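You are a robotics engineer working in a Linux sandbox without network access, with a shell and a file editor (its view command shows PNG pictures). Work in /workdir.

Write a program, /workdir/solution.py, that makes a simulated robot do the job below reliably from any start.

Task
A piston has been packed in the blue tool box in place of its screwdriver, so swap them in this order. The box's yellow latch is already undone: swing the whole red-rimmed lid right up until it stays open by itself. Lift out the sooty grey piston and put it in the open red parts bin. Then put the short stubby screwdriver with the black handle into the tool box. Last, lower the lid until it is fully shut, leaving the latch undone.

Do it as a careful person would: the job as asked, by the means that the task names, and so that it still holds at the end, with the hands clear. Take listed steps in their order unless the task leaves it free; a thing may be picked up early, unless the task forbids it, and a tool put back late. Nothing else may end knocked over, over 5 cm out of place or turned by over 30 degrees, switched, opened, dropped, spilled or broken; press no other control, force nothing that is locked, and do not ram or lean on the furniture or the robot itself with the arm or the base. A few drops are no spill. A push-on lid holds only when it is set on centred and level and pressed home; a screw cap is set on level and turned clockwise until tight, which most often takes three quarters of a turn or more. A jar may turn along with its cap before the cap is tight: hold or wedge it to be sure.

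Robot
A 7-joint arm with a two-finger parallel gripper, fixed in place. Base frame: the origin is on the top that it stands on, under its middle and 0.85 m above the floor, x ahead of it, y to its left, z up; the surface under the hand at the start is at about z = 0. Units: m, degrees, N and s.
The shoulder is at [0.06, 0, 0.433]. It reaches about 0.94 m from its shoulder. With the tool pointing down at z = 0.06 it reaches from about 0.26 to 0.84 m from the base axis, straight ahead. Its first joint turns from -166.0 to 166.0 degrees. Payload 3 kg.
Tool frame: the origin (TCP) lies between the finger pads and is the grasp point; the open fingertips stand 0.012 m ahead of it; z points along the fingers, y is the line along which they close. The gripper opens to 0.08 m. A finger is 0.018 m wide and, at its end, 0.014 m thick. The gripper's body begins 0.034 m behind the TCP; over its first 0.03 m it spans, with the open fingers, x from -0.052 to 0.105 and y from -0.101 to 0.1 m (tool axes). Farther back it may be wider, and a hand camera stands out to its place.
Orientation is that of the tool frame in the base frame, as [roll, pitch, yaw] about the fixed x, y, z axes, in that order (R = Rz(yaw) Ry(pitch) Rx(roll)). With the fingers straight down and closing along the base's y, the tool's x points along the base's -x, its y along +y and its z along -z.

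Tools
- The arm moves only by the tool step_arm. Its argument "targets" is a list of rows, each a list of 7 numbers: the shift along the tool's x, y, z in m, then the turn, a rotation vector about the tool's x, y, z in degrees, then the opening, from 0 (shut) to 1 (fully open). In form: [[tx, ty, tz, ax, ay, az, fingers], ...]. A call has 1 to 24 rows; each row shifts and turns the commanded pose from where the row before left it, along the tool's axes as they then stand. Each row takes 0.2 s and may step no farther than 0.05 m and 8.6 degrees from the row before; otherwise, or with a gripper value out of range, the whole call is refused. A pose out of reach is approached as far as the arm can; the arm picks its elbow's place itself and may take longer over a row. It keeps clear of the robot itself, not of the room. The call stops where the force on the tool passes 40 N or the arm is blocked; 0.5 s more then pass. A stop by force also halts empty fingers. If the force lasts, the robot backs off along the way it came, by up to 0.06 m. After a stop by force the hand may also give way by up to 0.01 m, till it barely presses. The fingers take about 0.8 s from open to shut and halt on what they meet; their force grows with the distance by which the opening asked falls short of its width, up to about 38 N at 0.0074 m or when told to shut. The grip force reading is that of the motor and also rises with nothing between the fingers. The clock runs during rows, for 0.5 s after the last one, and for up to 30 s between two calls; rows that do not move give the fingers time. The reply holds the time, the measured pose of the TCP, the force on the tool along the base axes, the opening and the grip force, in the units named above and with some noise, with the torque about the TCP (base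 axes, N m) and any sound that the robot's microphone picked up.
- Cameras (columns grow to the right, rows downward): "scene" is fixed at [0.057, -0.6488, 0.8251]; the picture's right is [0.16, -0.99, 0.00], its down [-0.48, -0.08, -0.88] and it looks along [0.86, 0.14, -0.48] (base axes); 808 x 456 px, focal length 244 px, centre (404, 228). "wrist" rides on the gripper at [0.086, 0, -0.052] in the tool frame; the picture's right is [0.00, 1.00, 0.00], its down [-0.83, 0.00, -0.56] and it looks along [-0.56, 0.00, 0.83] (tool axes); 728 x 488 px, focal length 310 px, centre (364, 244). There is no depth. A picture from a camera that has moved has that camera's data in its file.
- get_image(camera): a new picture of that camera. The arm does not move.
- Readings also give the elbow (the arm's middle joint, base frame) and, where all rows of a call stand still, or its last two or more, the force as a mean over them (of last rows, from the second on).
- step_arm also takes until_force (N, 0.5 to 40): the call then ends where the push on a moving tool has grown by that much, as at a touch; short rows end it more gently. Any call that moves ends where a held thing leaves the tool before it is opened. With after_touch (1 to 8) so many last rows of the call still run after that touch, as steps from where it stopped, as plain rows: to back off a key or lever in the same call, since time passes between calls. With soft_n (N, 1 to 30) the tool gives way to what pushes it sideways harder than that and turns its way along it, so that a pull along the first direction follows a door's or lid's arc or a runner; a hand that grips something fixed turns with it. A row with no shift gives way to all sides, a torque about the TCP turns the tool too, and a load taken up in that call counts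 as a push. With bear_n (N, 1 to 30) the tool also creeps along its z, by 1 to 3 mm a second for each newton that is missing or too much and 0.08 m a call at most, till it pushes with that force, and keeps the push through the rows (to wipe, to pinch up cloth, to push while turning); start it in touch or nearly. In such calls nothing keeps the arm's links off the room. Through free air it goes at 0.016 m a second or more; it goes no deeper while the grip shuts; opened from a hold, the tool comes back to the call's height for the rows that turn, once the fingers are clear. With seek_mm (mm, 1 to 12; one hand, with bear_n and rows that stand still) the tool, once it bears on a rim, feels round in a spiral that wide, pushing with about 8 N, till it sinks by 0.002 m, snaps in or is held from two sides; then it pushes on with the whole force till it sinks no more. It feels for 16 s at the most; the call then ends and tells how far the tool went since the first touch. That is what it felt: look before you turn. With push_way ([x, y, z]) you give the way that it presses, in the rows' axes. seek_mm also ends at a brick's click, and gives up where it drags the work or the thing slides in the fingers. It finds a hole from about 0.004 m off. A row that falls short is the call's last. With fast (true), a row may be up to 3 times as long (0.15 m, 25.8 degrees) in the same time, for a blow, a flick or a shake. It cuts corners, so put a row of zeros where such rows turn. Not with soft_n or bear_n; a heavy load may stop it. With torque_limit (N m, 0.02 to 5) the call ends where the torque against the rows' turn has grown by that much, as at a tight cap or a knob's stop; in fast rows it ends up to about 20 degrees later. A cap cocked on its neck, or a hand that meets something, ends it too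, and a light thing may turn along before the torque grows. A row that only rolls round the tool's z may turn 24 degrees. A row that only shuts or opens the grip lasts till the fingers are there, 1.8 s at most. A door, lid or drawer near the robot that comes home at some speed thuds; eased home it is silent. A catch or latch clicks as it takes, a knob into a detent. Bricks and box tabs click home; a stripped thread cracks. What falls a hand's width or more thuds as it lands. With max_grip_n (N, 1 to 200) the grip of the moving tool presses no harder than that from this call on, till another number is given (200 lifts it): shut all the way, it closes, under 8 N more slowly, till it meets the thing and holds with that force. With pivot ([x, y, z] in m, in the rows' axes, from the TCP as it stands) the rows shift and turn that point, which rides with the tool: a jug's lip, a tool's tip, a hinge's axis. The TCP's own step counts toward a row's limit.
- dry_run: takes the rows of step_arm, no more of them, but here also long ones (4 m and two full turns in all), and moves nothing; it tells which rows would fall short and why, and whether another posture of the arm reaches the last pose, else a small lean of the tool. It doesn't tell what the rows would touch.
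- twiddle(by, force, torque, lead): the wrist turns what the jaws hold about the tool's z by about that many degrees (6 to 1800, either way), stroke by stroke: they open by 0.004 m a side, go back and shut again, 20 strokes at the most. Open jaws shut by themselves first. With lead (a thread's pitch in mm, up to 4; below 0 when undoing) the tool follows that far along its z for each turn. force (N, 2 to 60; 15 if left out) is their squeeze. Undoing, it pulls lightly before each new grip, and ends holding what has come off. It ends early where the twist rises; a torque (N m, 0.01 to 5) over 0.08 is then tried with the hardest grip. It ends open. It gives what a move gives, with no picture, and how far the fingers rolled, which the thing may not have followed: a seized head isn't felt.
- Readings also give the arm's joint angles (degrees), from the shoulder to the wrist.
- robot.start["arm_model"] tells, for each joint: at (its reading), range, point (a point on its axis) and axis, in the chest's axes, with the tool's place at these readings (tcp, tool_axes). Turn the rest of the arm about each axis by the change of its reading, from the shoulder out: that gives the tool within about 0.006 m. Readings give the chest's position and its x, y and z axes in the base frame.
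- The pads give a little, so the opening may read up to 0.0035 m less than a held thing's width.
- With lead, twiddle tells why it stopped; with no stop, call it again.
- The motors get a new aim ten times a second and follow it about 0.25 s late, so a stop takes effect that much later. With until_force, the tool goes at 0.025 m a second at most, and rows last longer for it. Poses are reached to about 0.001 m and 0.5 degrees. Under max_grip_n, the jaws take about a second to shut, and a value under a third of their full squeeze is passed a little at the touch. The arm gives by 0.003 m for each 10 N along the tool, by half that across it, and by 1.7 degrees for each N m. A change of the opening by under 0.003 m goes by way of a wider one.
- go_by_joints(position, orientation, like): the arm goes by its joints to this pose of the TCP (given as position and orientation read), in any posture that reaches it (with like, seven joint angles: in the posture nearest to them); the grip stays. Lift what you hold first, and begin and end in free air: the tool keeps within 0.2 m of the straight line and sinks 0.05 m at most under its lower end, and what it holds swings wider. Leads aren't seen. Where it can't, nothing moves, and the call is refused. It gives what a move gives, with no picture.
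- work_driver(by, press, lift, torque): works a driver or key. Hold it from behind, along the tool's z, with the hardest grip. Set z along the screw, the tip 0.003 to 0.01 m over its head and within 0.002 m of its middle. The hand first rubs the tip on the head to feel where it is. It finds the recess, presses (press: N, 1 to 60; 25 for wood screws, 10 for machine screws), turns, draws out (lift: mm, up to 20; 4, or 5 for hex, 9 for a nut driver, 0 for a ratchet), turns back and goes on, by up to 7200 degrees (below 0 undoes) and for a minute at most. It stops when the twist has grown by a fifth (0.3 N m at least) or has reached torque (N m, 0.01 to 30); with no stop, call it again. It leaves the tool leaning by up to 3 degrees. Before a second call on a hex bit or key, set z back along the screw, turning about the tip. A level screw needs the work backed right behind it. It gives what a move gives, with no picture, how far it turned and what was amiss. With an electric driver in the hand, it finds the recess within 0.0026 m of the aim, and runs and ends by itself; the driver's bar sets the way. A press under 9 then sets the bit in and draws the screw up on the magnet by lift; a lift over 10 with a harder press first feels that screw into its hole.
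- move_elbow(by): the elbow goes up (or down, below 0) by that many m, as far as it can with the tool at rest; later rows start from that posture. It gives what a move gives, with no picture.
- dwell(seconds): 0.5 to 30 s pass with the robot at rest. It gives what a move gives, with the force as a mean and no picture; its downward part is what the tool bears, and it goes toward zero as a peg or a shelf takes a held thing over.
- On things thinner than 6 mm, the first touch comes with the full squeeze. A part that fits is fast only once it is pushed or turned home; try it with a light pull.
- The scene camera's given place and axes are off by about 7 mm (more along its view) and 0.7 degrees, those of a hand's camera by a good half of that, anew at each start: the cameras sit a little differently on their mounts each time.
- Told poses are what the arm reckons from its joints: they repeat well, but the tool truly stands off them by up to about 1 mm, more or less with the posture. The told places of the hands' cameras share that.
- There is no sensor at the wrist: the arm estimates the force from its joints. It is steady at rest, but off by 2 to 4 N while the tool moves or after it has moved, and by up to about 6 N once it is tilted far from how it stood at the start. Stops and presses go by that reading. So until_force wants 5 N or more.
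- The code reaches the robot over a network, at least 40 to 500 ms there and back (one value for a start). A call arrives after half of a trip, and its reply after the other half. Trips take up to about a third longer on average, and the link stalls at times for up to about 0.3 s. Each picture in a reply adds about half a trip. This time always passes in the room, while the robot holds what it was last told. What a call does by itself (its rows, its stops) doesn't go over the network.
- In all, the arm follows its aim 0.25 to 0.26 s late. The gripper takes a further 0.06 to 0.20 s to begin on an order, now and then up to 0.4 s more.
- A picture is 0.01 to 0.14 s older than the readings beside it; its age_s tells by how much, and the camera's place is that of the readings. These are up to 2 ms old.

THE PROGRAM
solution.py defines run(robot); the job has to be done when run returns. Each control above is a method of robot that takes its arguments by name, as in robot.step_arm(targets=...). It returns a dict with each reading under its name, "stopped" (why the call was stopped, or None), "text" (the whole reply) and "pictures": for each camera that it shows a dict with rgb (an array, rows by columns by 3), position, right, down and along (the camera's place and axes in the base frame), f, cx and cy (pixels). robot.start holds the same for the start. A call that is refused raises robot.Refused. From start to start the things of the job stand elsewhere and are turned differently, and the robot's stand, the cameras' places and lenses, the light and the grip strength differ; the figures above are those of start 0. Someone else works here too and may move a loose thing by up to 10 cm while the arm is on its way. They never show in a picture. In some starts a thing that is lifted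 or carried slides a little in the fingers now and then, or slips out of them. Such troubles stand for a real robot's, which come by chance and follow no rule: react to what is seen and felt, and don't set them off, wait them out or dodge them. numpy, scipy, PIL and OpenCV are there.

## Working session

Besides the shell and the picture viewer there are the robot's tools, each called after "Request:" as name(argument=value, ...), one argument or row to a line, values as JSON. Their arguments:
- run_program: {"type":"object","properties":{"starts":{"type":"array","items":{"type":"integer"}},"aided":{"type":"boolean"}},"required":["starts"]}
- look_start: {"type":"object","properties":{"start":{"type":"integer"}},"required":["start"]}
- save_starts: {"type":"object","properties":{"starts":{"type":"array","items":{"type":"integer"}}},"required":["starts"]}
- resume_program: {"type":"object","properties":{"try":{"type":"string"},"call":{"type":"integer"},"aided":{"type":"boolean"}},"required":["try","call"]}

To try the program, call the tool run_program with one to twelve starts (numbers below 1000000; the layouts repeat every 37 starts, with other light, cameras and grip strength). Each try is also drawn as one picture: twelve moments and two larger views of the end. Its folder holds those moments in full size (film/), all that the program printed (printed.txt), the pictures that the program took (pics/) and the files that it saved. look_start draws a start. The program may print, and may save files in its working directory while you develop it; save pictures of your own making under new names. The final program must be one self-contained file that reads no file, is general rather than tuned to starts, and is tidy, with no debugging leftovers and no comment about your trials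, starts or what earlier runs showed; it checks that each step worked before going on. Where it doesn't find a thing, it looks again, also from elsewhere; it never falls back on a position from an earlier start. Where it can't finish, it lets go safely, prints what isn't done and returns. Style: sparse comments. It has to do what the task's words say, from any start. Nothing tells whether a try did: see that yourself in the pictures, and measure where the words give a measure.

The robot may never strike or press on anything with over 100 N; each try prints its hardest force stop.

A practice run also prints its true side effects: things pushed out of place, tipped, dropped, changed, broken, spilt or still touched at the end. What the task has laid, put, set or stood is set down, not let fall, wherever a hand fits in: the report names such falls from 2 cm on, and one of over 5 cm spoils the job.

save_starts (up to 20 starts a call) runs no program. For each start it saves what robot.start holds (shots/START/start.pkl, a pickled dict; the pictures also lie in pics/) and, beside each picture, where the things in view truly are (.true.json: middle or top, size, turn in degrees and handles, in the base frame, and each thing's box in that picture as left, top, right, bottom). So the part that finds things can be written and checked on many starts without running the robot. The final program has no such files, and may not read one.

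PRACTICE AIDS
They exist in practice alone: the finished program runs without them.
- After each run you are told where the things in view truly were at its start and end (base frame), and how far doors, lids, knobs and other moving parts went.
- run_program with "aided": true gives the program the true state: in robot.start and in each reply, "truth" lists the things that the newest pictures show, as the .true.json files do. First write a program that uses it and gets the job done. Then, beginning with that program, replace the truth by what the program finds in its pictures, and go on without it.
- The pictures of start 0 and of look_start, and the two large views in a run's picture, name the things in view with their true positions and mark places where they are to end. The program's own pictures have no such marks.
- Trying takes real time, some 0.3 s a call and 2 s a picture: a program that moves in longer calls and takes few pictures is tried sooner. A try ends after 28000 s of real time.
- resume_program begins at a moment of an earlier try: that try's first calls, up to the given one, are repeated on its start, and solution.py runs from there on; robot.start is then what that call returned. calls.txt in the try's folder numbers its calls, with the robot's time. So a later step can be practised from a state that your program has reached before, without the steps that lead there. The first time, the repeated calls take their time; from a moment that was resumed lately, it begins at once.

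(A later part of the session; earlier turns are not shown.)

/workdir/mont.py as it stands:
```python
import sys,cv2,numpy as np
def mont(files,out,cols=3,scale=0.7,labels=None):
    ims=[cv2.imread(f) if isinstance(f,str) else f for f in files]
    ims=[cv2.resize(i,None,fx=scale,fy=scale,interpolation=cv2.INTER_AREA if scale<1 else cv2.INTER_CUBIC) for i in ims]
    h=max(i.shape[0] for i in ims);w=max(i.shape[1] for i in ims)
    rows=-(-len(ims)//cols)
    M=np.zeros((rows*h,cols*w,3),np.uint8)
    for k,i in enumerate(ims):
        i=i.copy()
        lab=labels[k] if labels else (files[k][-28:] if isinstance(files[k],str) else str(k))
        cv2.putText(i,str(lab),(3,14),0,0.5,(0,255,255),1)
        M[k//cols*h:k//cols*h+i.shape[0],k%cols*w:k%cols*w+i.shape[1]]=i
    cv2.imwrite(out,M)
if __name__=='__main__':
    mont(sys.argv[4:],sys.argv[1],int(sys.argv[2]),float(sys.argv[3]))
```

Request:
run_program(
  starts=[323,324,325,326,327,328,329,330,331,332,333,334],
)

```text
start 323: the program ran to its end; ended at 231 s after 100 calls; force stops 0; side effects: none; picture: runs/082_start323/film.png
truly, at the start (base frame, m): tool box lid middle [0.55, 0.004, 0.096], turned to -0.0 degrees (shut 0.0, open 100.0); stubby screwdriver middle [0.849, 0.069, 0.017], turned 51.0 degrees; yellow latch middle [0.529, -0.093, 0.102], turned to 79.8 degrees (shut 0.0, open 80.0); clear organiser cover middle [0.551, 0.004, 0.118], turned to -0.0 degrees (shut 0.0, open 85.0); left red clip middle [0.574, -0.066, 0.104], turned to -0.0 degrees (shut 0.0, open 80.0); right red clip middle [0.624, -0.066, 0.104], turned to -0.0 degrees (shut 0.0, open 80.0); blue tool box middle [0.55, 0.0, 0.044], turned 0.0 degrees
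truly, at the end (base frame, m): tool box lid middle [0.55, 0.001, 0.096], turned to -0.0 degrees (shut 0.0, open 100.0); sooty piston middle [0.678, 0.248, 0.028], turned -78.0 degrees; parts bin top [0.72, 0.27, 0.004], turned 0.0 degrees; clear organiser cover middle [0.552, 0.001, 0.118], turned to -0.0 degrees (shut 0.0, open 85.0); left red clip middle [0.574, -0.068, 0.104], turned to 0.0 degrees (shut 0.0, open 80.0); yellow latch middle [0.529, -0.095, 0.102], turned to 79.5 degrees (shut 0.0, open 80.0); right red clip middle [0.624, -0.069, 0.104], turned to 0.0 degrees (shut 0.0, open 80.0); blue tool box middle [0.55, -0.002, 0.044], turned 0.0 degrees; open grease tin middle [0.59, 0.16, 0.018], turned 0.0 degrees; new air filter middle [0.45, 0.15, 0.027], turned 4.0 degrees; measuring jug middle [0.47, 0.3, 0.073], turned 20.0 degrees; new spark plug middle [0.28, 0.16, 0.044], turned 0.0 degrees; parts bin middle [0.72, 0.27, 0.063], turned 0.0 degrees; spark plug stand middle [0.28, 0.16, 0.011], turned 0.0 degrees
truly, parts that move: tool box lid turns from 0 (shut) to 100 (open) degrees: -0 at the start, -0 to 100 on the way, -0 at the end; yellow latch turns from 0 (shut) to 80 (open) degrees: 79.8 at the start, 77.8 to 79.9 on the way, 79.5 at the end; clear organiser cover turns from 0 (shut) to 85 (open) degrees: -0 at the start, -0 to 0.4 on the way, -0 at the end; left red clip turns from 0 (shut) to 80 (open) degrees: -0 at the start, -0 to -0 on the way, 0 at the end; right red clip turns from 0 (shut) to 80 (open) degrees: -0 at the start, -0 to -0 on the way, 0 at the end; degreaser bottle trigger turns from 0 (shut) to 20 (open) degrees: -0 at the start, -0 to -0 on the way, -0 at the end; kitchen scale tare button slides from 0 (shut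) to 2 (open) mm: -0 at the start, -0 to -0 on the way, -0 at the end

start 324: the program ran to its end; ended at 378 s after 150 calls; force stops 0; side effects: piston on the floor; picture: runs/082_start324/film.png
truly, at the start (base frame, m): tool box lid middle [0.55, 0.004, 0.096], turned to -0.0 degrees (shut 0.0, open 100.0); stubby screwdriver middle [0.732, -0.017, 0.017], turned 5.0 degrees; degreaser bottle trigger middle [0.241, 0.29, 0.18], turned to -0.0 degrees (shut 0.0, open 20.0); bottom right small-parts cabinet drawer middle [0.196, 0.545, 0.449], slid to 0.0 (shut 0.0, open 0.125); degreaser bottle middle [0.27, 0.3, 0.112], turned 20.0 degrees; third right small-parts cabinet drawer middle [0.196, 0.545, 0.522], slid to 0.0 (shut 0.0, open 0.125); bottom third small-parts cabinet drawer middle [0.099, 0.545, 0.449], slid to 0.0 (shut 0.0, open 0.125); second right small-parts cabinet drawer middle [0.196, 0.545, 0.595], slid to 0.0 (shut 0.0, open 0.125); measuring jug middle [0.47, 0.3, 0.073], turned 20.0 degrees; third third small-parts cabinet drawer middle [0.099, 0.545, 0.522], slid to 0.0 (shut 0.0, open 0.125); new spark plug middle [0.28, 0.16, 0.044], turned 0.0 degrees; spark plug stand middle [0.28, 0.16, 0.011], turned 0.0 degrees; bath lid middle [0.03, 0.452, 0.196], turned 0.0 degrees; second third small-parts cabinet drawer middle [0.099, 0.545, 0.595], slid to 0.0 (shut 0.0, open 0.125); top right small-parts cabinet drawer middle [0.196, 0.545, 0.668], slid to 0.0 (shut 0.0, open 0.125); new air filter middle [0.45, 0.15, 0.027], turned 4.0 degrees
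truly, at the end (base frame, m): tool box lid middle [0.548, 0.091, 0.156], turned to 100.0 degrees (shut 0.0, open 100.0); sooty piston middle [0.324, -0.432, -0.83], turned 167.0 degrees; parts bin top [0.751, 0.205, 0.004], turned 5.0 degrees; stubby screwdriver middle [0.732, -0.017, 0.017], turned 4.0 degrees; yellow latch middle [0.528, 0.114, 0.25], turned to 78.5 degrees (shut 0.0, open 80.0); clear organiser cover middle [0.55, 0.113, 0.152], turned to 0.4 degrees (shut 0.0, open 85.0); blue tool box middle [0.547, -0.001, 0.044], turned -1.0 degrees
truly, parts that move: tool box lid turns from 0 (shut) to 100 (open) degrees: -0 at the start, -0 to 100 on the way, 100 at the end; degreaser bottle trigger turns from 0 (shut) to 20 (open) degrees: -0 at the start, -0 to -0 on the way, -0 at the end; bottom right small-parts cabinet drawer slides from 0 (shut) to 125 (open) mm: 0 at the start, 0 to 0 on the way, 0 at the end; third right small-parts cabinet drawer slides from 0 (shut) to 125 (open) mm: 0 at the start, 0 to 0 on the way, 0 at the end; bottom third small-parts cabinet drawer slides from 0 (shut) to 125 (open) mm: 0 at the start, 0 to 0 on the way, 0 at the end; second right small-parts cabinet drawer slides from 0 (shut) to 125 (open) mm: 0 at the start, 0 to 0 on the way, 0 at the end; third third small-parts cabinet drawer slides from 0 (shut) to 125 (open) mm: 0 at the start, 0 to 0 on the way, 0 at the end; second third small-parts cabinet drawer slides from 0 (shut) to 125 (open) mm: 0 at the start, 0 to 0 on the way, 0 at the end
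Stopped because the piston was not found. Not done: put the piston into the parts bin; put the screwdriver into the tool box; shut the lid.

start 325: the program ran to its end; ended at 371 s after 137 calls; force stops 0; side effects: none; picture: runs/082_start325/film.png
truly, at the start (base frame, m): tool box lid middle [0.55, 0.004, 0.096], turned to -0.0 degrees (shut 0.0, open 100.0); parts bin top [0.853, 0.185, 0.004], turned -5.0 degrees; stubby screwdriver middle [0.693, 0.166, 0.017], turned -173.0 degrees; clear organiser cover middle [0.551, 0.004, 0.118], turned to -0.0 degrees (shut 0.0, open 85.0); yellow latch middle [0.529, -0.093, 0.102], turned to 79.8 degrees (shut 0.0, open 80.0); left red clip middle [0.574, -0.066, 0.104], turned to -0.0 degrees (shut 0.0, open 80.0); right red clip middle [0.624, -0.066, 0.104], turned to -0.0 degrees (shut 0.0, open 80.0); blue tool box middle [0.55, 0.0, 0.044], turned 0.0 degrees; new air filter middle [0.45, 0.15, 0.027], turned 4.0 degrees
truly, at the end (base frame, m): tool box lid middle [0.551, 0.002, 0.096], turned to -0.0 degrees (shut 0.0, open 100.0); sooty piston middle [0.817, 0.14, 0.028], turned -87.0 degrees; clear organiser cover middle [0.552, 0.001, 0.118], turned to -0.0 degrees (shut 0.0, open 85.0); left red clip middle [0.574, -0.068, 0.104], turned to -0.0 degrees (shut 0.0, open 80.0); yellow latch middle [0.529, -0.095, 0.102], turned to 79.6 degrees (shut 0.0, open 80.0); right red clip middle [0.624, -0.069, 0.104], turned to -0.0 degrees (shut 0.0, open 80.0); blue tool box middle [0.551, -0.002, 0.044], turned -1.0 degrees; open grease tin middle [0.59, 0.16, 0.018], turned 0.0 degrees; new air filter middle [0.45, 0.15, 0.027], turned 4.0 degrees; measuring jug middle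 [0.47, 0.3, 0.073], turned 20.0 degrees; new spark plug middle [0.28, 0.16, 0.044], turned 0.0 degrees; spark plug stand middle [0.28, 0.16, 0.011], turned 0.0 degrees
truly, parts that move: tool box lid turns from 0 (shut) to 100 (open) degrees: -0 at the start, -0 to 100 on the way, -0 at the end; clear organiser cover turns from 0 (shut) to 85 (open) degrees: -0 at the start, -0 to 0.4 on the way, -0 at the end; yellow latch turns from 0 (shut) to 80 (open) degrees: 79.8 at the start, 78.4 to 80 on the way, 79.6 at the end; left red clip turns from 0 (shut) to 80 (open) degrees: -0 at the start, -0 to -0 on the way, -0 at the end; right red clip turns from 0 (shut) to 80 (open) degrees: -0 at the start, -0 to -0 on the way, -0 at the end; degreaser bottle trigger turns from 0 (shut) to 20 (open) degrees: -0 at the start, -0 to -0 on the way, -0 at the end; kitchen scale tare button slides from 0 (shut) to 2 (open) mm: -0 at the start, -0 to -0 on the way, -0 at the end

start 326: the program ran to its end; ended at 612 s after 237 calls; force stops 0; side effects: none; picture: runs/082_start326/film.png
truly, at the start (base frame, m): tool box lid middle [0.392, -0.386, 0.096], turned to -0.0 degrees (shut 0.0, open 100.0); parts bin top [0.731, -0.421, 0.004], turned -149.0 degrees; stubby screwdriver middle [0.61, -0.677, 0.017], turned 23.0 degrees; yellow latch middle [0.309, -0.44, 0.102], turned to 79.8 degrees (shut 0.0, open 80.0); left red clip middle [0.36, -0.452, 0.104], turned to -0.0 degrees (shut 0.0, open 80.0); clear organiser cover middle [0.393, -0.387, 0.118], turned to -0.0 degrees (shut 0.0, open 85.0); right red clip middle [0.395, -0.488, 0.104], turned to -0.0 degrees (shut 0.0, open 80.0); blue tool box middle [0.389, -0.389, 0.044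], turned -45.0 degrees
truly, at the end (base frame, m): tool box lid middle [0.389, -0.384, 0.096], turned to -0.0 degrees (shut 0.0, open 100.0); sooty piston middle [0.671, -0.398, 0.028], turned -48.0 degrees; parts bin top [0.731, -0.421, 0.004], turned -149.0 degrees; clear organiser cover middle [0.39, -0.385, 0.118], turned to -0.0 degrees (shut 0.0, open 85.0); left red clip middle [0.356, -0.45, 0.104], turned to 0.0 degrees (shut 0.0, open 80.0); yellow latch middle [0.305, -0.438, 0.102], turned to 79.6 degrees (shut 0.0, open 80.0); right red clip middle [0.392, -0.486, 0.104], turned to 0.0 degrees (shut 0.0, open 80.0); blue tool box middle [0.386, -0.387, 0.044], turned -45.0 degrees; new air filter middle [0.424, -0.212, 0.027], turned -41.0 degrees; open grease tin middle [0.53, -0.304, 0.018], turned -45.0 degrees; measuring jug middle [0.545, -0.12, 0.073], turned -25.0 degrees; new spark plug middle [0.311, -0.085, 0.044], turned -45.0 degrees; spark plug stand middle [0.311, -0.085, 0.011], turned -45.0 degrees; parts bin middle [0.731, -0.421, 0.063], turned -149.0 degrees
truly, parts that move: tool box lid turns from 0 (shut) to 100 (open) degrees: -0 at the start, -0 to 100 on the way, -0 at the end; yellow latch turns from 0 (shut) to 80 (open) degrees: 79.8 at the start, 79.1 to 80 on the way, 79.6 at the end; left red clip turns from 0 (shut) to 80 (open) degrees: -0 at the start, -0 to -0 on the way, 0 at the end; clear organiser cover turns from 0 (shut) to 85 (open) degrees: -0 at the start, -0 to 0.4 on the way, -0 at the end; right red clip turns from 0 (shut) to 80 (open) degrees: -0 at the start, -0 to -0 on the way, 0 at the end; degreaser bottle trigger turns from 0 (shut) to 20 (open) degrees: -0 at the start, -0 to -0 on the way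, -0 at the end

start 327: the program ran to its end; ended at 351 s after 128 calls; force stops 0; side effects: none; picture: runs/082_start327/film.png
truly, at the start (base frame, m): tool box lid middle [0.55, 0.004, 0.096], turned to -0.0 degrees (shut 0.0, open 100.0); stubby screwdriver middle [0.864, -0.033, 0.017], turned -124.0 degrees; yellow latch middle [0.529, -0.093, 0.102], turned to 79.8 degrees (shut 0.0, open 80.0); left red clip middle [0.574, -0.066, 0.104], turned to -0.0 degrees (shut 0.0, open 80.0); clear organiser cover middle [0.551, 0.004, 0.118], turned to -0.0 degrees (shut 0.0, open 85.0); right red clip middle [0.624, -0.066, 0.104], turned to -0.0 degrees (shut 0.0, open 80.0)
truly, at the end (base frame, m): tool box lid middle [0.55, 0.008, 0.096], turned to -0.0 degrees (shut 0.0, open 100.0); clear organiser cover middle [0.551, 0.008, 0.118], turned to -0.0 degrees (shut 0.0, open 85.0); left red clip middle [0.574, -0.061, 0.104], turned to -0.0 degrees (shut 0.0, open 80.0); yellow latch middle [0.529, -0.088, 0.102], turned to 79.9 degrees (shut 0.0, open 80.0); right red clip middle [0.624, -0.061, 0.104], turned to -0.0 degrees (shut 0.0, open 80.0); blue tool box middle [0.55, 0.005, 0.044], turned 0.0 degrees; open grease tin middle [0.59, 0.16, 0.018], turned 0.0 degrees; new air filter middle [0.45, 0.15, 0.027], turned 4.0 degrees; measuring jug middle [0.47, 0.3, 0.073], turned 20.0 degrees; new spark plug middle [0.28, 0.16, 0.044], turned 0.0 degrees; parts bin middle [0.798, 0.207, 0.063], turned 14.0 degrees; spark plug stand middle [0.28, 0.16, 0.011], turned 0.0 degrees
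truly, parts that move: tool box lid turns from 0 (shut) to 100 (open) degrees: -0 at the start, -0 to 100 on the way, -0 at the end; yellow latch turns from 0 (shut) to 80 (open) degrees: 79.8 at the start, 79.8 to 80 on the way, 79.9 at the end; left red clip turns from 0 (shut) to 80 (open) degrees: -0 at the start, -0 to -0 on the way, -0 at the end; clear organiser cover turns from 0 (shut) to 85 (open) degrees: -0 at the start, -0 to 0.4 on the way, -0 at the end; right red clip turns from 0 (shut) to 80 (open) degrees: -0 at the start, -0 to -0 on the way, -0 at the end; degreaser bottle trigger turns from 0 (shut) to 20 (open) degrees: -0 at the start, -0 to -0 on the way, -0 at the end; kitchen scale tare button slides from 0 (shut) to 2 (open) mm: -0 at the start, -0 to -0 on the way, -0 at the end

start 328: the program ran to its end; ended at 375 s after 139 calls; force stops 0; side effects: none; picture: runs/082_start328/film.png
truly, at the start (base frame, m): tool box lid middle [0.45, 0.004, 0.096], turned to -0.0 degrees (shut 0.0, open 100.0); parts bin top [0.62, 0.27, 0.004], turned 0.0 degrees; stubby screwdriver middle [0.837, 0.111, 0.017], turned -116.0 degrees; clear organiser cover middle [0.451, 0.004, 0.118], turned to -0.0 degrees (shut 0.0, open 85.0); left red clip middle [0.474, -0.066, 0.104], turned to -0.0 degrees (shut 0.0, open 80.0); right red clip middle [0.524, -0.066, 0.104], turned to -0.0 degrees (shut 0.0, open 80.0); yellow latch middle [0.429, -0.093, 0.102], turned to 79.8 degrees (shut 0.0, open 80.0); blue tool box middle [0.45, 0.0, 0.044], turned 0.0 degrees
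truly, at the end (base frame, m): tool box lid middle [0.45, 0.002, 0.096], turned to -0.0 degrees (shut 0.0, open 100.0); sooty piston middle [0.579, 0.249, 0.028], turned -73.0 degrees; parts bin top [0.62, 0.27, 0.004], turned 0.0 degrees; clear organiser cover middle [0.451, 0.002, 0.118], turned to -0.0 degrees (shut 0.0, open 85.0); left red clip middle [0.473, -0.068, 0.104], turned to 0.0 degrees (shut 0.0, open 80.0); yellow latch middle [0.428, -0.095, 0.102], turned to 79.6 degrees (shut 0.0, open 80.0); right red clip middle [0.523, -0.069, 0.104], turned to 0.0 degrees (shut 0.0, open 80.0); blue tool box middle [0.45, -0.002, 0.044], turned -1.0 degrees; open grease tin middle [0.49, 0.16, 0.018], turned 0.0 degrees; new air filter middle [0.35, 0.15, 0.027], turned 4.0 degrees; measuring jug middle [0.37, 0.3, 0.073], turned 20.0 degrees; new spark plug middle [0.18, 0.16, 0.044], turned 0.0 degrees; parts bin middle [0.62, 0.27, 0.063], turned 0.0 degrees; spark plug stand middle [0.18, 0.16, 0.011], turned 0.0 degrees
truly, parts that move: tool box lid turns from 0 (shut) to 100 (open) degrees: -0 at the start, -0 to 100 on the way, -0 at the end; clear organiser cover turns from 0 (shut) to 85 (open) degrees: -0 at the start, -0 to 0.4 on the way, -0 at the end; left red clip turns from 0 (shut) to 80 (open) degrees: -0 at the start, -0 to -0 on the way, 0 at the end; right red clip turns from 0 (shut) to 80 (open) degrees: -0 at the start, -0 to -0 on the way, 0 at the end; yellow latch turns from 0 (shut) to 80 (open) degrees: 79.8 at the start, 77.6 to 79.8 on the way, 79.6 at the end; kitchen scale tare button slides from 0 (shut) to 2 (open) mm: -0 at the start, -0 to -0 on the way, -0 at the end

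start 329: the program ran to its end; ended at 381 s after 158 calls; force stops 0; side effects: none; picture: runs/082_start329/film.png
truly, at the start (base frame, m): tool box lid middle [0.45, 0.004, 0.096], turned to -0.0 degrees (shut 0.0, open 100.0); parts bin top [0.62, 0.27, 0.004], turned 0.0 degrees; stubby screwdriver middle [0.798, 0.223, 0.017], turned -158.0 degrees; lid middle [0.49, 0.51, 0.216], turned 10.0 degrees; clear organiser cover middle [0.451, 0.004, 0.118], turned to -0.0 degrees (shut 0.0, open 85.0); measuring jug middle [0.37, 0.3, 0.073], turned 20.0 degrees; new air filter middle [0.35, 0.15, 0.027], turned 4.0 degrees; open grease tin middle [0.49, 0.16, 0.018], turned 0.0 degrees; left red clip middle [0.474, -0.066, 0.104], turned to -0.0 degrees (shut 0.0, open 80.0)
truly, at the end (base frame, m): tool box lid middle [0.451, 0.003, 0.096], turned to -0.0 degrees (shut 0.0, open 100.0); sooty piston middle [0.584, 0.246, 0.028], turned -72.0 degrees; parts bin top [0.62, 0.27, 0.004], turned 0.0 degrees; clear organiser cover middle [0.452, 0.003, 0.118], turned to -0.0 degrees (shut 0.0, open 85.0); left red clip middle [0.474, -0.067, 0.104], turned to 0.0 degrees (shut 0.0, open 80.0); yellow latch middle [0.429, -0.094, 0.102], turned to 79.6 degrees (shut 0.0, open 80.0); right red clip middle [0.524, -0.067, 0.104], turned to -0.0 degrees (shut 0.0, open 80.0); blue tool box middle [0.451, -0.001, 0.044], turned 0.0 degrees; open grease tin middle [0.49, 0.16, 0.018], turned 0.0 degrees; new air filter middle [0.35, 0.15, 0.027], turned 4.0 degrees; measuring jug middle [0.37, 0.3, 0.073], turned 20.0 degrees; new spark plug middle [0.18, 0.16, 0.044], turned 0.0 degrees; parts bin middle [0.62, 0.27, 0.063], turned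 0.0 degrees; spark plug stand middle [0.18, 0.16, 0.011], turned 0.0 degrees
truly, parts that move: tool box lid turns from 0 (shut) to 100 (open) degrees: -0 at the start, -0 to 100 on the way, -0 at the end; clear organiser cover turns from 0 (shut) to 85 (open) degrees: -0 at the start, -0 to 0.4 on the way, -0 at the end; left red clip turns from 0 (shut) to 80 (open) degrees: -0 at the start, -0 to -0 on the way, 0 at the end; right red clip turns from 0 (shut) to 80 (open) degrees: -0 at the start, -0 to -0 on the way, -0 at the end; yellow latch turns from 0 (shut) to 80 (open) degrees: 79.8 at the start, 77.8 to 79.8 on the way, 79.6 at the end; kitchen scale tare button slides from 0 (shut) to 2 (open) mm: -0 at the start, -0 to -0 on the way, -0 at the end; degreaser bottle trigger turns from 0 (shut) to 20 (open) degrees: -0 at the start, -0 to -0 on the way, -0 at the end

start 330: the program ran to its end; ended at 288 s after 113 calls; force stops 0; side effects: none; picture: runs/082_start330/film.png
truly, at the start (base frame, m): tool box lid middle [0.45, 0.004, 0.096], turned to -0.0 degrees (shut 0.0, open 100.0); stubby screwdriver middle [0.912, -0.092, 0.017], turned -28.0 degrees; lid middle [0.49, 0.51, 0.216], turned 10.0 degrees; measuring jug middle [0.37, 0.3, 0.073], turned 20.0 degrees; degreaser bottle middle [0.17, 0.3, 0.112], turned 20.0 degrees; new air filter middle [0.35, 0.15, 0.027], turned 4.0 degrees; motor oil bottle middle [0.49, 0.51, 0.112], turned 10.0 degrees; clear organiser cover middle [0.451, 0.004, 0.118], turned to -0.0 degrees (shut 0.0, open 85.0); open grease tin middle [0.49, 0.16, 0.018], turned 0.0 degrees; kitchen scale tare button middle [0.305, 0.404, 0.019], slid to -0.0 (shut 0.0, open 0.002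); new spark plug middle [0.18, 0.16, 0.044], turned 0.0 degrees; lid middle [0.78, 0.41, 0.236], turned 10.0 degrees; spark plug stand middle [0.18, 0.16, 0.011], turned 0.0 degrees; blue tool box middle [0.45, 0.0, 0.044], turned 0.0 degrees; left red clip middle [0.474, -0.066, 0.104], turned to -0.0 degrees (shut 0.0, open 80.0); kitchen scale middle [0.25, 0.49, 0.009], turned 0.0 degrees
truly, at the end (base frame, m): tool box lid middle [0.449, 0.001, 0.096], turned to -0.0 degrees (shut 0.0, open 100.0); sooty piston middle [0.835, 0.149, 0.028], turned 16.0 degrees; clear organiser cover middle [0.451, 0.001, 0.118], turned to -0.0 degrees (shut 0.0, open 85.0); left red clip middle [0.473, -0.068, 0.104], turned to 0.0 degrees (shut 0.0, open 80.0); yellow latch middle [0.428, -0.095, 0.102], turned to 79.6 degrees (shut 0.0, open 80.0); right red clip middle [0.523, -0.068, 0.104], turned to 0.0 degrees (shut 0.0, open 80.0); blue tool box middle [0.449, -0.002, 0.044], turned 0.0 degrees; new air filter middle [0.35, 0.15, 0.027], turned 4.0 degrees; open grease tin middle [0.49, 0.16, 0.018], turned 0.0 degrees; measuring jug middle [0.37, 0.3, 0.073], turned 20.0 degrees; new spark plug middle [0.18, 0.16, 0.044], turned 0.0 degrees; spark plug stand middle [0.18, 0.16, 0.011], turned 0.0 degrees
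truly, parts that move: tool box lid turns from 0 (shut) to 100 (open) degrees: -0 at the start, -0 to 100 on the way, -0 at the end; clear organiser cover turns from 0 (shut) to 85 (open) degrees: -0 at the start, -0 to 0.4 on the way, -0 at the end; kitchen scale tare button slides from 0 (shut) to 2 (open) mm: -0 at the start, -0 to -0 on the way, -0 at the end; left red clip turns from 0 (shut) to 80 (open) degrees: -0 at the start, -0 to -0 on the way, 0 at the end; right red clip turns from 0 (shut) to 80 (open) degrees: -0 at the start, -0 to -0 on the way, 0 at the end; yellow latch turns from 0 (shut) to 80 (open) degrees: 79.8 at the start, 77.2 to 79.8 on the way, 79.6 at the end; flywheel turns from 0 (shut) to 360 (open) degrees: 0.4 at the start, 0.4 to 0.4 on the way, 0.4 at the end

start 331: the program ran to its end; ended at 436 s after 181 calls; force stops 0; side effects: none; picture: runs/082_start331/film.png
truly, at the start (base frame, m): tool box lid middle [0.55, 0.004, 0.096], turned to -0.0 degrees (shut 0.0, open 100.0); parts bin top [0.769, 0.233, 0.004], turned 178.0 degrees; stubby screwdriver middle [0.769, 0.023, 0.017], turned 1.0 degrees; degreaser bottle trigger middle [0.241, 0.29, 0.18], turned to -0.0 degrees (shut 0.0, open 20.0); bottom right small-parts cabinet drawer middle [0.196, 0.545, 0.449], slid to 0.0 (shut 0.0, open 0.125); lid middle [0.59, 0.51, 0.216], turned 10.0 degrees; degreaser bottle middle [0.27, 0.3, 0.112], turned 20.0 degrees; measuring jug middle [0.47, 0.3, 0.073], turned 20.0 degrees; third right small-parts cabinet drawer middle [0.196, 0.545, 0.522], slid to 0.0 (shut 0.0, open 0.125); kitchen scale tare button middle [0.405, 0.404, 0.019], slid to -0.0 (shut 0.0, open 0.002); ultrasonic bath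 plug middle [0.25, 0.618, 0.16], turned 0.0 degrees; bottom third small-parts cabinet drawer middle [0.099, 0.545, 0.449], slid to 0.0 (shut 0.0, open 0.125); motor oil bottle middle [0.59, 0.51, 0.112], turned 10.0 degrees; kitchen scale middle [0.35, 0.49, 0.009], turned 0.0 degrees; third third small-parts cabinet drawer middle [0.099, 0.545, 0.522], slid to 0.0 (shut 0.0, open 0.125); new spark plug middle [0.28, 0.16, 0.044], turned 0.0 degrees
truly, at the end (base frame, m): tool box lid middle [0.548, 0.09, 0.156], turned to 100.0 degrees (shut 0.0, open 100.0); sooty piston middle [0.806, 0.275, 0.028], turned 100.0 degrees; parts bin top [0.769, 0.233, 0.004], turned 177.0 degrees; blue tool box top [0.548, 0.002, 0.004], turned 0.0 degrees; right red clip middle [0.622, 0.11, 0.222], turned to -0.0 degrees (shut 0.0, open 80.0); left red clip middle [0.572, 0.11, 0.222], turned to -0.0 degrees (shut 0.0, open 80.0); yellow latch middle [0.527, 0.112, 0.25], turned to 79.6 degrees (shut 0.0, open 80.0); clear organiser cover middle [0.549, 0.112, 0.152], turned to 0.4 degrees (shut 0.0, open 85.0); blue tool box middle [0.548, -0.002, 0.044], turned 0.0 degrees; open grease tin middle [0.59, 0.16, 0.018], turned 0.0 degrees; parts bin middle [0.769, 0.233, 0.063], turned 177.0 degrees
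truly, parts that move: tool box lid turns from 0 (shut) to 100 (open) degrees: -0 at the start, -0 to 100 on the way, 100 at the end; degreaser bottle trigger turns from 0 (shut) to 20 (open) degrees: -0 at the start, -0 to -0 on the way, -0 at the end; bottom right small-parts cabinet drawer slides from 0 (shut) to 125 (open) mm: 0 at the start, 0 to 0 on the way, 0 at the end; third right small-parts cabinet drawer slides from 0 (shut) to 125 (open) mm: 0 at the start, 0 to 0 on the way, 0 at the end; kitchen scale tare button slides from 0 (shut) to 2 (open) mm: -0 at the start, -0 to -0 on the way, -0 at the end; bottom third small-parts cabinet drawer slides from 0 (shut) to 125 (open) mm: 0 at the start, 0 to 0 on the way, 0 at the end; third third small-parts cabinet drawer slides from 0 (shut) to 125 (open) mm: 0 at the start, 0 to 0 on the way, 0 at the end; clear organiser cover turns from 0 (shut) to 85 (open) degrees: -0 at the start, -0 to 0.4 on the way, 0.4 at the end
Stopped because the screwdriver was not found. Not done: put the screwdriver into the tool box; shut the lid.

start 332: the program ran to its end; ended at 310 s after 127 calls; force stops 0; side effects: none; picture: runs/082_start332/film.png
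truly, at the start (base frame, m): tool box lid middle [0.55, 0.004, 0.096], turned to -0.0 degrees (shut 0.0, open 100.0); stubby screwdriver middle [0.805, 0.087, 0.017], turned -1.0 degrees; clear organiser cover middle [0.551, 0.004, 0.118], turned to -0.0 degrees (shut 0.0, open 85.0); yellow latch middle [0.529, -0.093, 0.102], turned to 79.8 degrees (shut 0.0, open 80.0); left red clip middle [0.574, -0.066, 0.104], turned to -0.0 degrees (shut 0.0, open 80.0); right red clip middle [0.624, -0.066, 0.104], turned to -0.0 degrees (shut 0.0, open 80.0); blue tool box middle [0.55, 0.0, 0.044], turned 0.0 degrees; new air filter middle [0.45, 0.15, 0.027], turned 4.0 degrees; new spark plug middle [0.28, 0.16, 0.044], turned 0.0 degrees; open grease tin middle [0.59, 0.16, 0.018], turned 0.0 degrees; spark plug stand middle [0.28, 0.16, 0.011], turned 0.0 degrees; measuring jug middle [0.47, 0.3, 0.073], turned 20.0 degrees
truly, at the end (base frame, m): tool box lid middle [0.546, 0.008, 0.096], turned to -0.0 degrees (shut 0.0, open 100.0); sooty piston middle [0.764, 0.317, 0.028], turned 81.0 degrees; parts bin top [0.723, 0.264, 0.004], turned -179.0 degrees; clear organiser cover middle [0.547, 0.008, 0.118], turned to -0.0 degrees (shut 0.0, open 85.0); left red clip middle [0.57, -0.061, 0.104], turned to -0.0 degrees (shut 0.0, open 80.0); yellow latch middle [0.525, -0.088, 0.102], turned to 79.8 degrees (shut 0.0, open 80.0); right red clip middle [0.62, -0.061, 0.104], turned to -0.0 degrees (shut 0.0, open 80.0); blue tool box middle [0.546, 0.005, 0.044], turned 0.0 degrees; new air filter middle [0.45, 0.15, 0.027], turned 4.0 degrees; open grease tin middle [0.59, 0.16, 0.018], turned 0.0 degrees; measuring jug middle [0.47, 0.3, 0.073], turned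 20.0 degrees; new spark plug middle [0.28, 0.16, 0.044], turned 0.0 degrees; parts bin middle [0.723, 0.264, 0.063], turned -179.0 degrees; spark plug stand middle [0.28, 0.16, 0.011], turned 0.0 degrees
truly, parts that move: tool box lid turns from 0 (shut) to 100 (open) degrees: -0 at the start, -0 to 100 on the way, -0 at the end; clear organiser cover turns from 0 (shut) to 85 (open) degrees: -0 at the start, -0 to 0.4 on the way, -0 at the end; yellow latch turns from 0 (shut) to 80 (open) degrees: 79.8 at the start, 79.6 to 80 on the way, 79.8 at the end; left red clip turns from 0 (shut) to 80 (open) degrees: -0 at the start, -0 to -0 on the way, -0 at the end; right red clip turns from 0 (shut) to 80 (open) degrees: -0 at the start, -0 to -0 on the way, -0 at the end; kitchen scale tare button slides from 0 (shut) to 2 (open) mm: -0 at the start, -0 to -0 on the way, -0 at the end

start 333: the program ran to its end; ended at 412 s after 156 calls; force stops 0; side effects: none; picture: runs/082_start333/film.png
truly, at the start (base frame, m): tool box lid middle [0.45, 0.004, 0.096], turned to -0.0 degrees (shut 0.0, open 100.0); parts bin top [0.749, 0.263, 0.004], turned -87.0 degrees; stubby screwdriver middle [0.865, 0.122, 0.017], turned 158.0 degrees; clear organiser cover middle [0.451, 0.004, 0.118], turned to -0.0 degrees (shut 0.0, open 85.0); right red clip middle [0.524, -0.066, 0.104], turned to -0.0 degrees (shut 0.0, open 80.0); lid middle [0.78, 0.41, 0.236], turned 10.0 degrees; left red clip middle [0.474, -0.066, 0.104], turned to -0.0 degrees (shut 0.0, open 80.0); lid middle [0.49, 0.51, 0.216], turned 10.0 degrees; open grease tin middle [0.49, 0.16, 0.018], turned 0.0 degrees; measuring jug middle [0.37, 0.3, 0.073], turned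 20.0 degrees; yellow latch middle [0.429, -0.093, 0.102], turned to 79.8 degrees (shut 0.0, open 80.0); blue tool box middle [0.45, 0.0, 0.044], turned 0.0 degrees; new air filter middle [0.35, 0.15, 0.027], turned 4.0 degrees
truly, at the end (base frame, m): tool box lid middle [0.445, 0.006, 0.096], turned to -0.0 degrees (shut 0.0, open 100.0); sooty piston middle [0.702, 0.297, 0.028], turned 172.0 degrees; clear organiser cover middle [0.447, 0.005, 0.118], turned to -0.0 degrees (shut 0.0, open 85.0); left red clip middle [0.469, -0.064, 0.104], turned to -0.0 degrees (shut 0.0, open 80.0); yellow latch middle [0.424, -0.091, 0.102], turned to 79.7 degrees (shut 0.0, open 80.0); right red clip middle [0.519, -0.064, 0.104], turned to -0.0 degrees (shut 0.0, open 80.0); blue tool box middle [0.445, 0.002, 0.044], turned 0.0 degrees; new air filter middle [0.35, 0.15, 0.027], turned 4.0 degrees; open grease tin middle [0.49, 0.16, 0.018], turned 0.0 degrees; measuring jug middle [0.37, 0.3, 0.073], turned 20.0 degrees; new spark plug middle [0.18, 0.16, 0.044], turned 0.0 degrees; spark plug stand middle [0.18, 0.16, 0.011], turned 0.0 degrees
truly, parts that move: tool box lid turns from 0 (shut) to 100 (open) degrees: -0 at the start, -0 to 100 on the way, -0 at the end; clear organiser cover turns from 0 (shut) to 85 (open) degrees: -0 at the start, -0 to 0.4 on the way, -0 at the end; right red clip turns from 0 (shut) to 80 (open) degrees: -0 at the start, -0 to -0 on the way, -0 at the end; left red clip turns from 0 (shut) to 80 (open) degrees: -0 at the start, -0 to -0 on the way, -0 at the end; yellow latch turns from 0 (shut) to 80 (open) degrees: 79.8 at the start, 79.4 to 80 on the way, 79.7 at the end; kitchen scale tare button slides from 0 (shut)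 to 2 (open) mm: -0 at the start, -0 to -0 on the way, -0 at the end

start 334: the program ran to its end; ended at 239 s after 103 calls; force stops 0; side effects: none; picture: runs/082_start334/film.png
truly, at the start (base frame, m): tool box lid middle [0.55, 0.004, 0.096], turned to -0.0 degrees (shut 0.0, open 100.0); parts bin top [0.815, 0.221, 0.004], turned -73.0 degrees; stubby screwdriver middle [0.814, -0.039, 0.017], turned -97.0 degrees; clear organiser cover middle [0.551, 0.004, 0.118], turned to -0.0 degrees (shut 0.0, open 85.0); left red clip middle [0.574, -0.066, 0.104], turned to -0.0 degrees (shut 0.0, open 80.0); right red clip middle [0.624, -0.066, 0.104], turned to -0.0 degrees (shut 0.0, open 80.0); yellow latch middle [0.529, -0.093, 0.102], turned to 79.8 degrees (shut 0.0, open 80.0); blue tool box middle [0.55, 0.0, 0.044], turned 0.0 degrees
truly, at the end (base frame, m): tool box lid middle [0.546, 0.006, 0.096], turned to -0.0 degrees (shut 0.0, open 100.0); clear organiser cover middle [0.547, 0.006, 0.118], turned to -0.0 degrees (shut 0.0, open 85.0); left red clip middle [0.57, -0.063, 0.104], turned to 0.0 degrees (shut 0.0, open 80.0); yellow latch middle [0.525, -0.09, 0.102], turned to 79.8 degrees (shut 0.0, open 80.0); right red clip middle [0.62, -0.063, 0.104], turned to 0.0 degrees (shut 0.0, open 80.0); blue tool box middle [0.546, 0.003, 0.044], turned 0.0 degrees; new air filter middle [0.45, 0.15, 0.027], turned 4.0 degrees; open grease tin middle [0.59, 0.16, 0.018], turned 0.0 degrees; measuring jug middle [0.47, 0.3, 0.073], turned 20.0 degrees; new spark plug middle [0.28, 0.16, 0.044], turned 0.0 degrees; spark plug stand middle [0.28, 0.16, 0.011], turned 0.0 degrees; parts bin middle [0.815, 0.221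, 0.063], turned -73.0 degrees
truly, parts that move: tool box lid turns from 0 (shut) to 100 (open) degrees: -0 at the start, -0 to 100 on the way, -0 at the end; clear organiser cover turns from 0 (shut) to 85 (open) degrees: -0 at the start, -0 to 0.4 on the way, -0 at the end; left red clip turns from 0 (shut) to 80 (open) degrees: -0 at the start, -0 to -0 on the way, 0 at the end; right red clip turns from 0 (shut) to 80 (open) degrees: -0 at the start, -0 to -0 on the way, 0 at the end; yellow latch turns from 0 (shut) to 80 (open) degrees: 79.8 at the start, 79.5 to 80 on the way, 79.8 at the end; degreaser bottle trigger turns from 0 (shut) to 20 (open) degrees: -0 at the start, -0 to -0 on the way, -0 at the end; kitchen scale tare button slides from 0 (shut) to 2 (open) mm: -0 at the start, -0 to -0 on the way, -0 at the end
```

```bash
cd /workdir && ls && ls runs 2>/dev/null | tail -20; cat ver2.py; cat ver3.py; wc -l solution.py src/*
```

```text
base.py
conv.py
crop.py
cropp.py
data.py
dev_tail.py
drop_tail.py
e.py
ed.py
endst.py
ev.py
ev.sh
handv.py
held.py
inbin.pkl
lib.py
lib_old.py
mk.sh
mkfinal.py
mklib.sh
mkres.py
mont.py
mounts.pkl
o1.txt
o2.txt
pics
pk.py
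probe.py
r0.pkl
r1.pkl
rec.pkl
rec1.pkl
runs
sh.py
shots
slips.py
sm.py
sol_final_049.py
sol_final_064.py
sol_final_066.py
sol_final_069.py
sol_final_079.py
sol_final_081.py
solution.py
src
src_bak1
src_bak2
src_bak3
src_bak4
src_bak5
src_bak6
src_bak7
src_bak8
start0
t.py
t_arm.py
t_as.py
t_b.py
t_b3.py
t_b4.py
t_bin.py
t_bin2.py
t_cal.py
t_carry.py
t_cov.py
t_cov2.py
t_dls.py
t_dls2.py
t_find.py
t_ik.py
t_inbin.py
t_inbin2.py
t_inbin3.py
t_light.py
t_m.py
t_mean.py
t_mn.py
t_plan.py
t_rake.py
t_rec.py
t_rec2.py
t_ref.py
t_sd.py
t_shut.py
t_spot.py
t_spot2.py
t_spot3.py
t_start.py
t_v.py
t_w.py
t_w2.py
t_way.py
tab.py
v
ver.py
ver2.py
ver3.py
080_start316
080_start317
080_start318
080_start319
080_start320
080_start321
080_start322
081_start320
082_start323
082_start324
082_start325
082_start326
082_start327
082_start328
082_start329
082_start330
082_start331
082_start332
082_start333
082_start334
import sys,glob,json,re,numpy as np
from mont import mont
bins={299:(.72,.27),300:(.82,.119),301:(.753,.176),302:(.682,.171),303:(.85,.173),304:(.87,.19),305:(.634,.305),306:(.705,.219),307:(.726,.146),308:(.847,.138),309:(.658,.225),310:(.813,.223)}
A=[];L=[]
for s,b in bins.items():
    d='runs/079_start%d'%s
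    fs=sorted(glob.glob(d+'/pics/*_wrist.png'))[10:]
    c=[(np.hypot(*(np.array(json.load(open(f[:-3]+'json'))['position'][:2])-b)),f) for f in fs if json.load(open(f[:-3]+'json'))['position'][2]>.33]
    f=min(c)[1]
    A+=[f,fs[-2]];L+=['%d bin'%s,'%d box'%s]
    print(s,len(fs)+10,'dwells',[l.split()[0] for l in open(d+'/calls.txt') if 'dwell' in l],open(d+'/printed.txt').read())
mont(A,'v/m1.png',6,.36,L)
import sys,glob
from mont import mont
fs=sorted(glob.glob('runs/'+sys.argv[1]+'/pics/*_wrist.png'))[int(sys.argv[2]):int(sys.argv[3])]
mont(fs,'v/m1.png',5,.42,[f[-13:-10] for f in fs])
  1713 solution.py
    66 src/a2_shapes.py
   145 src/a_geom.py
   107 src/b_arm.py
   118 src/c_view.py
   303 src/d_find.py
   438 src/e_plan.py
   561 src/f_job.py
  3451 total
```

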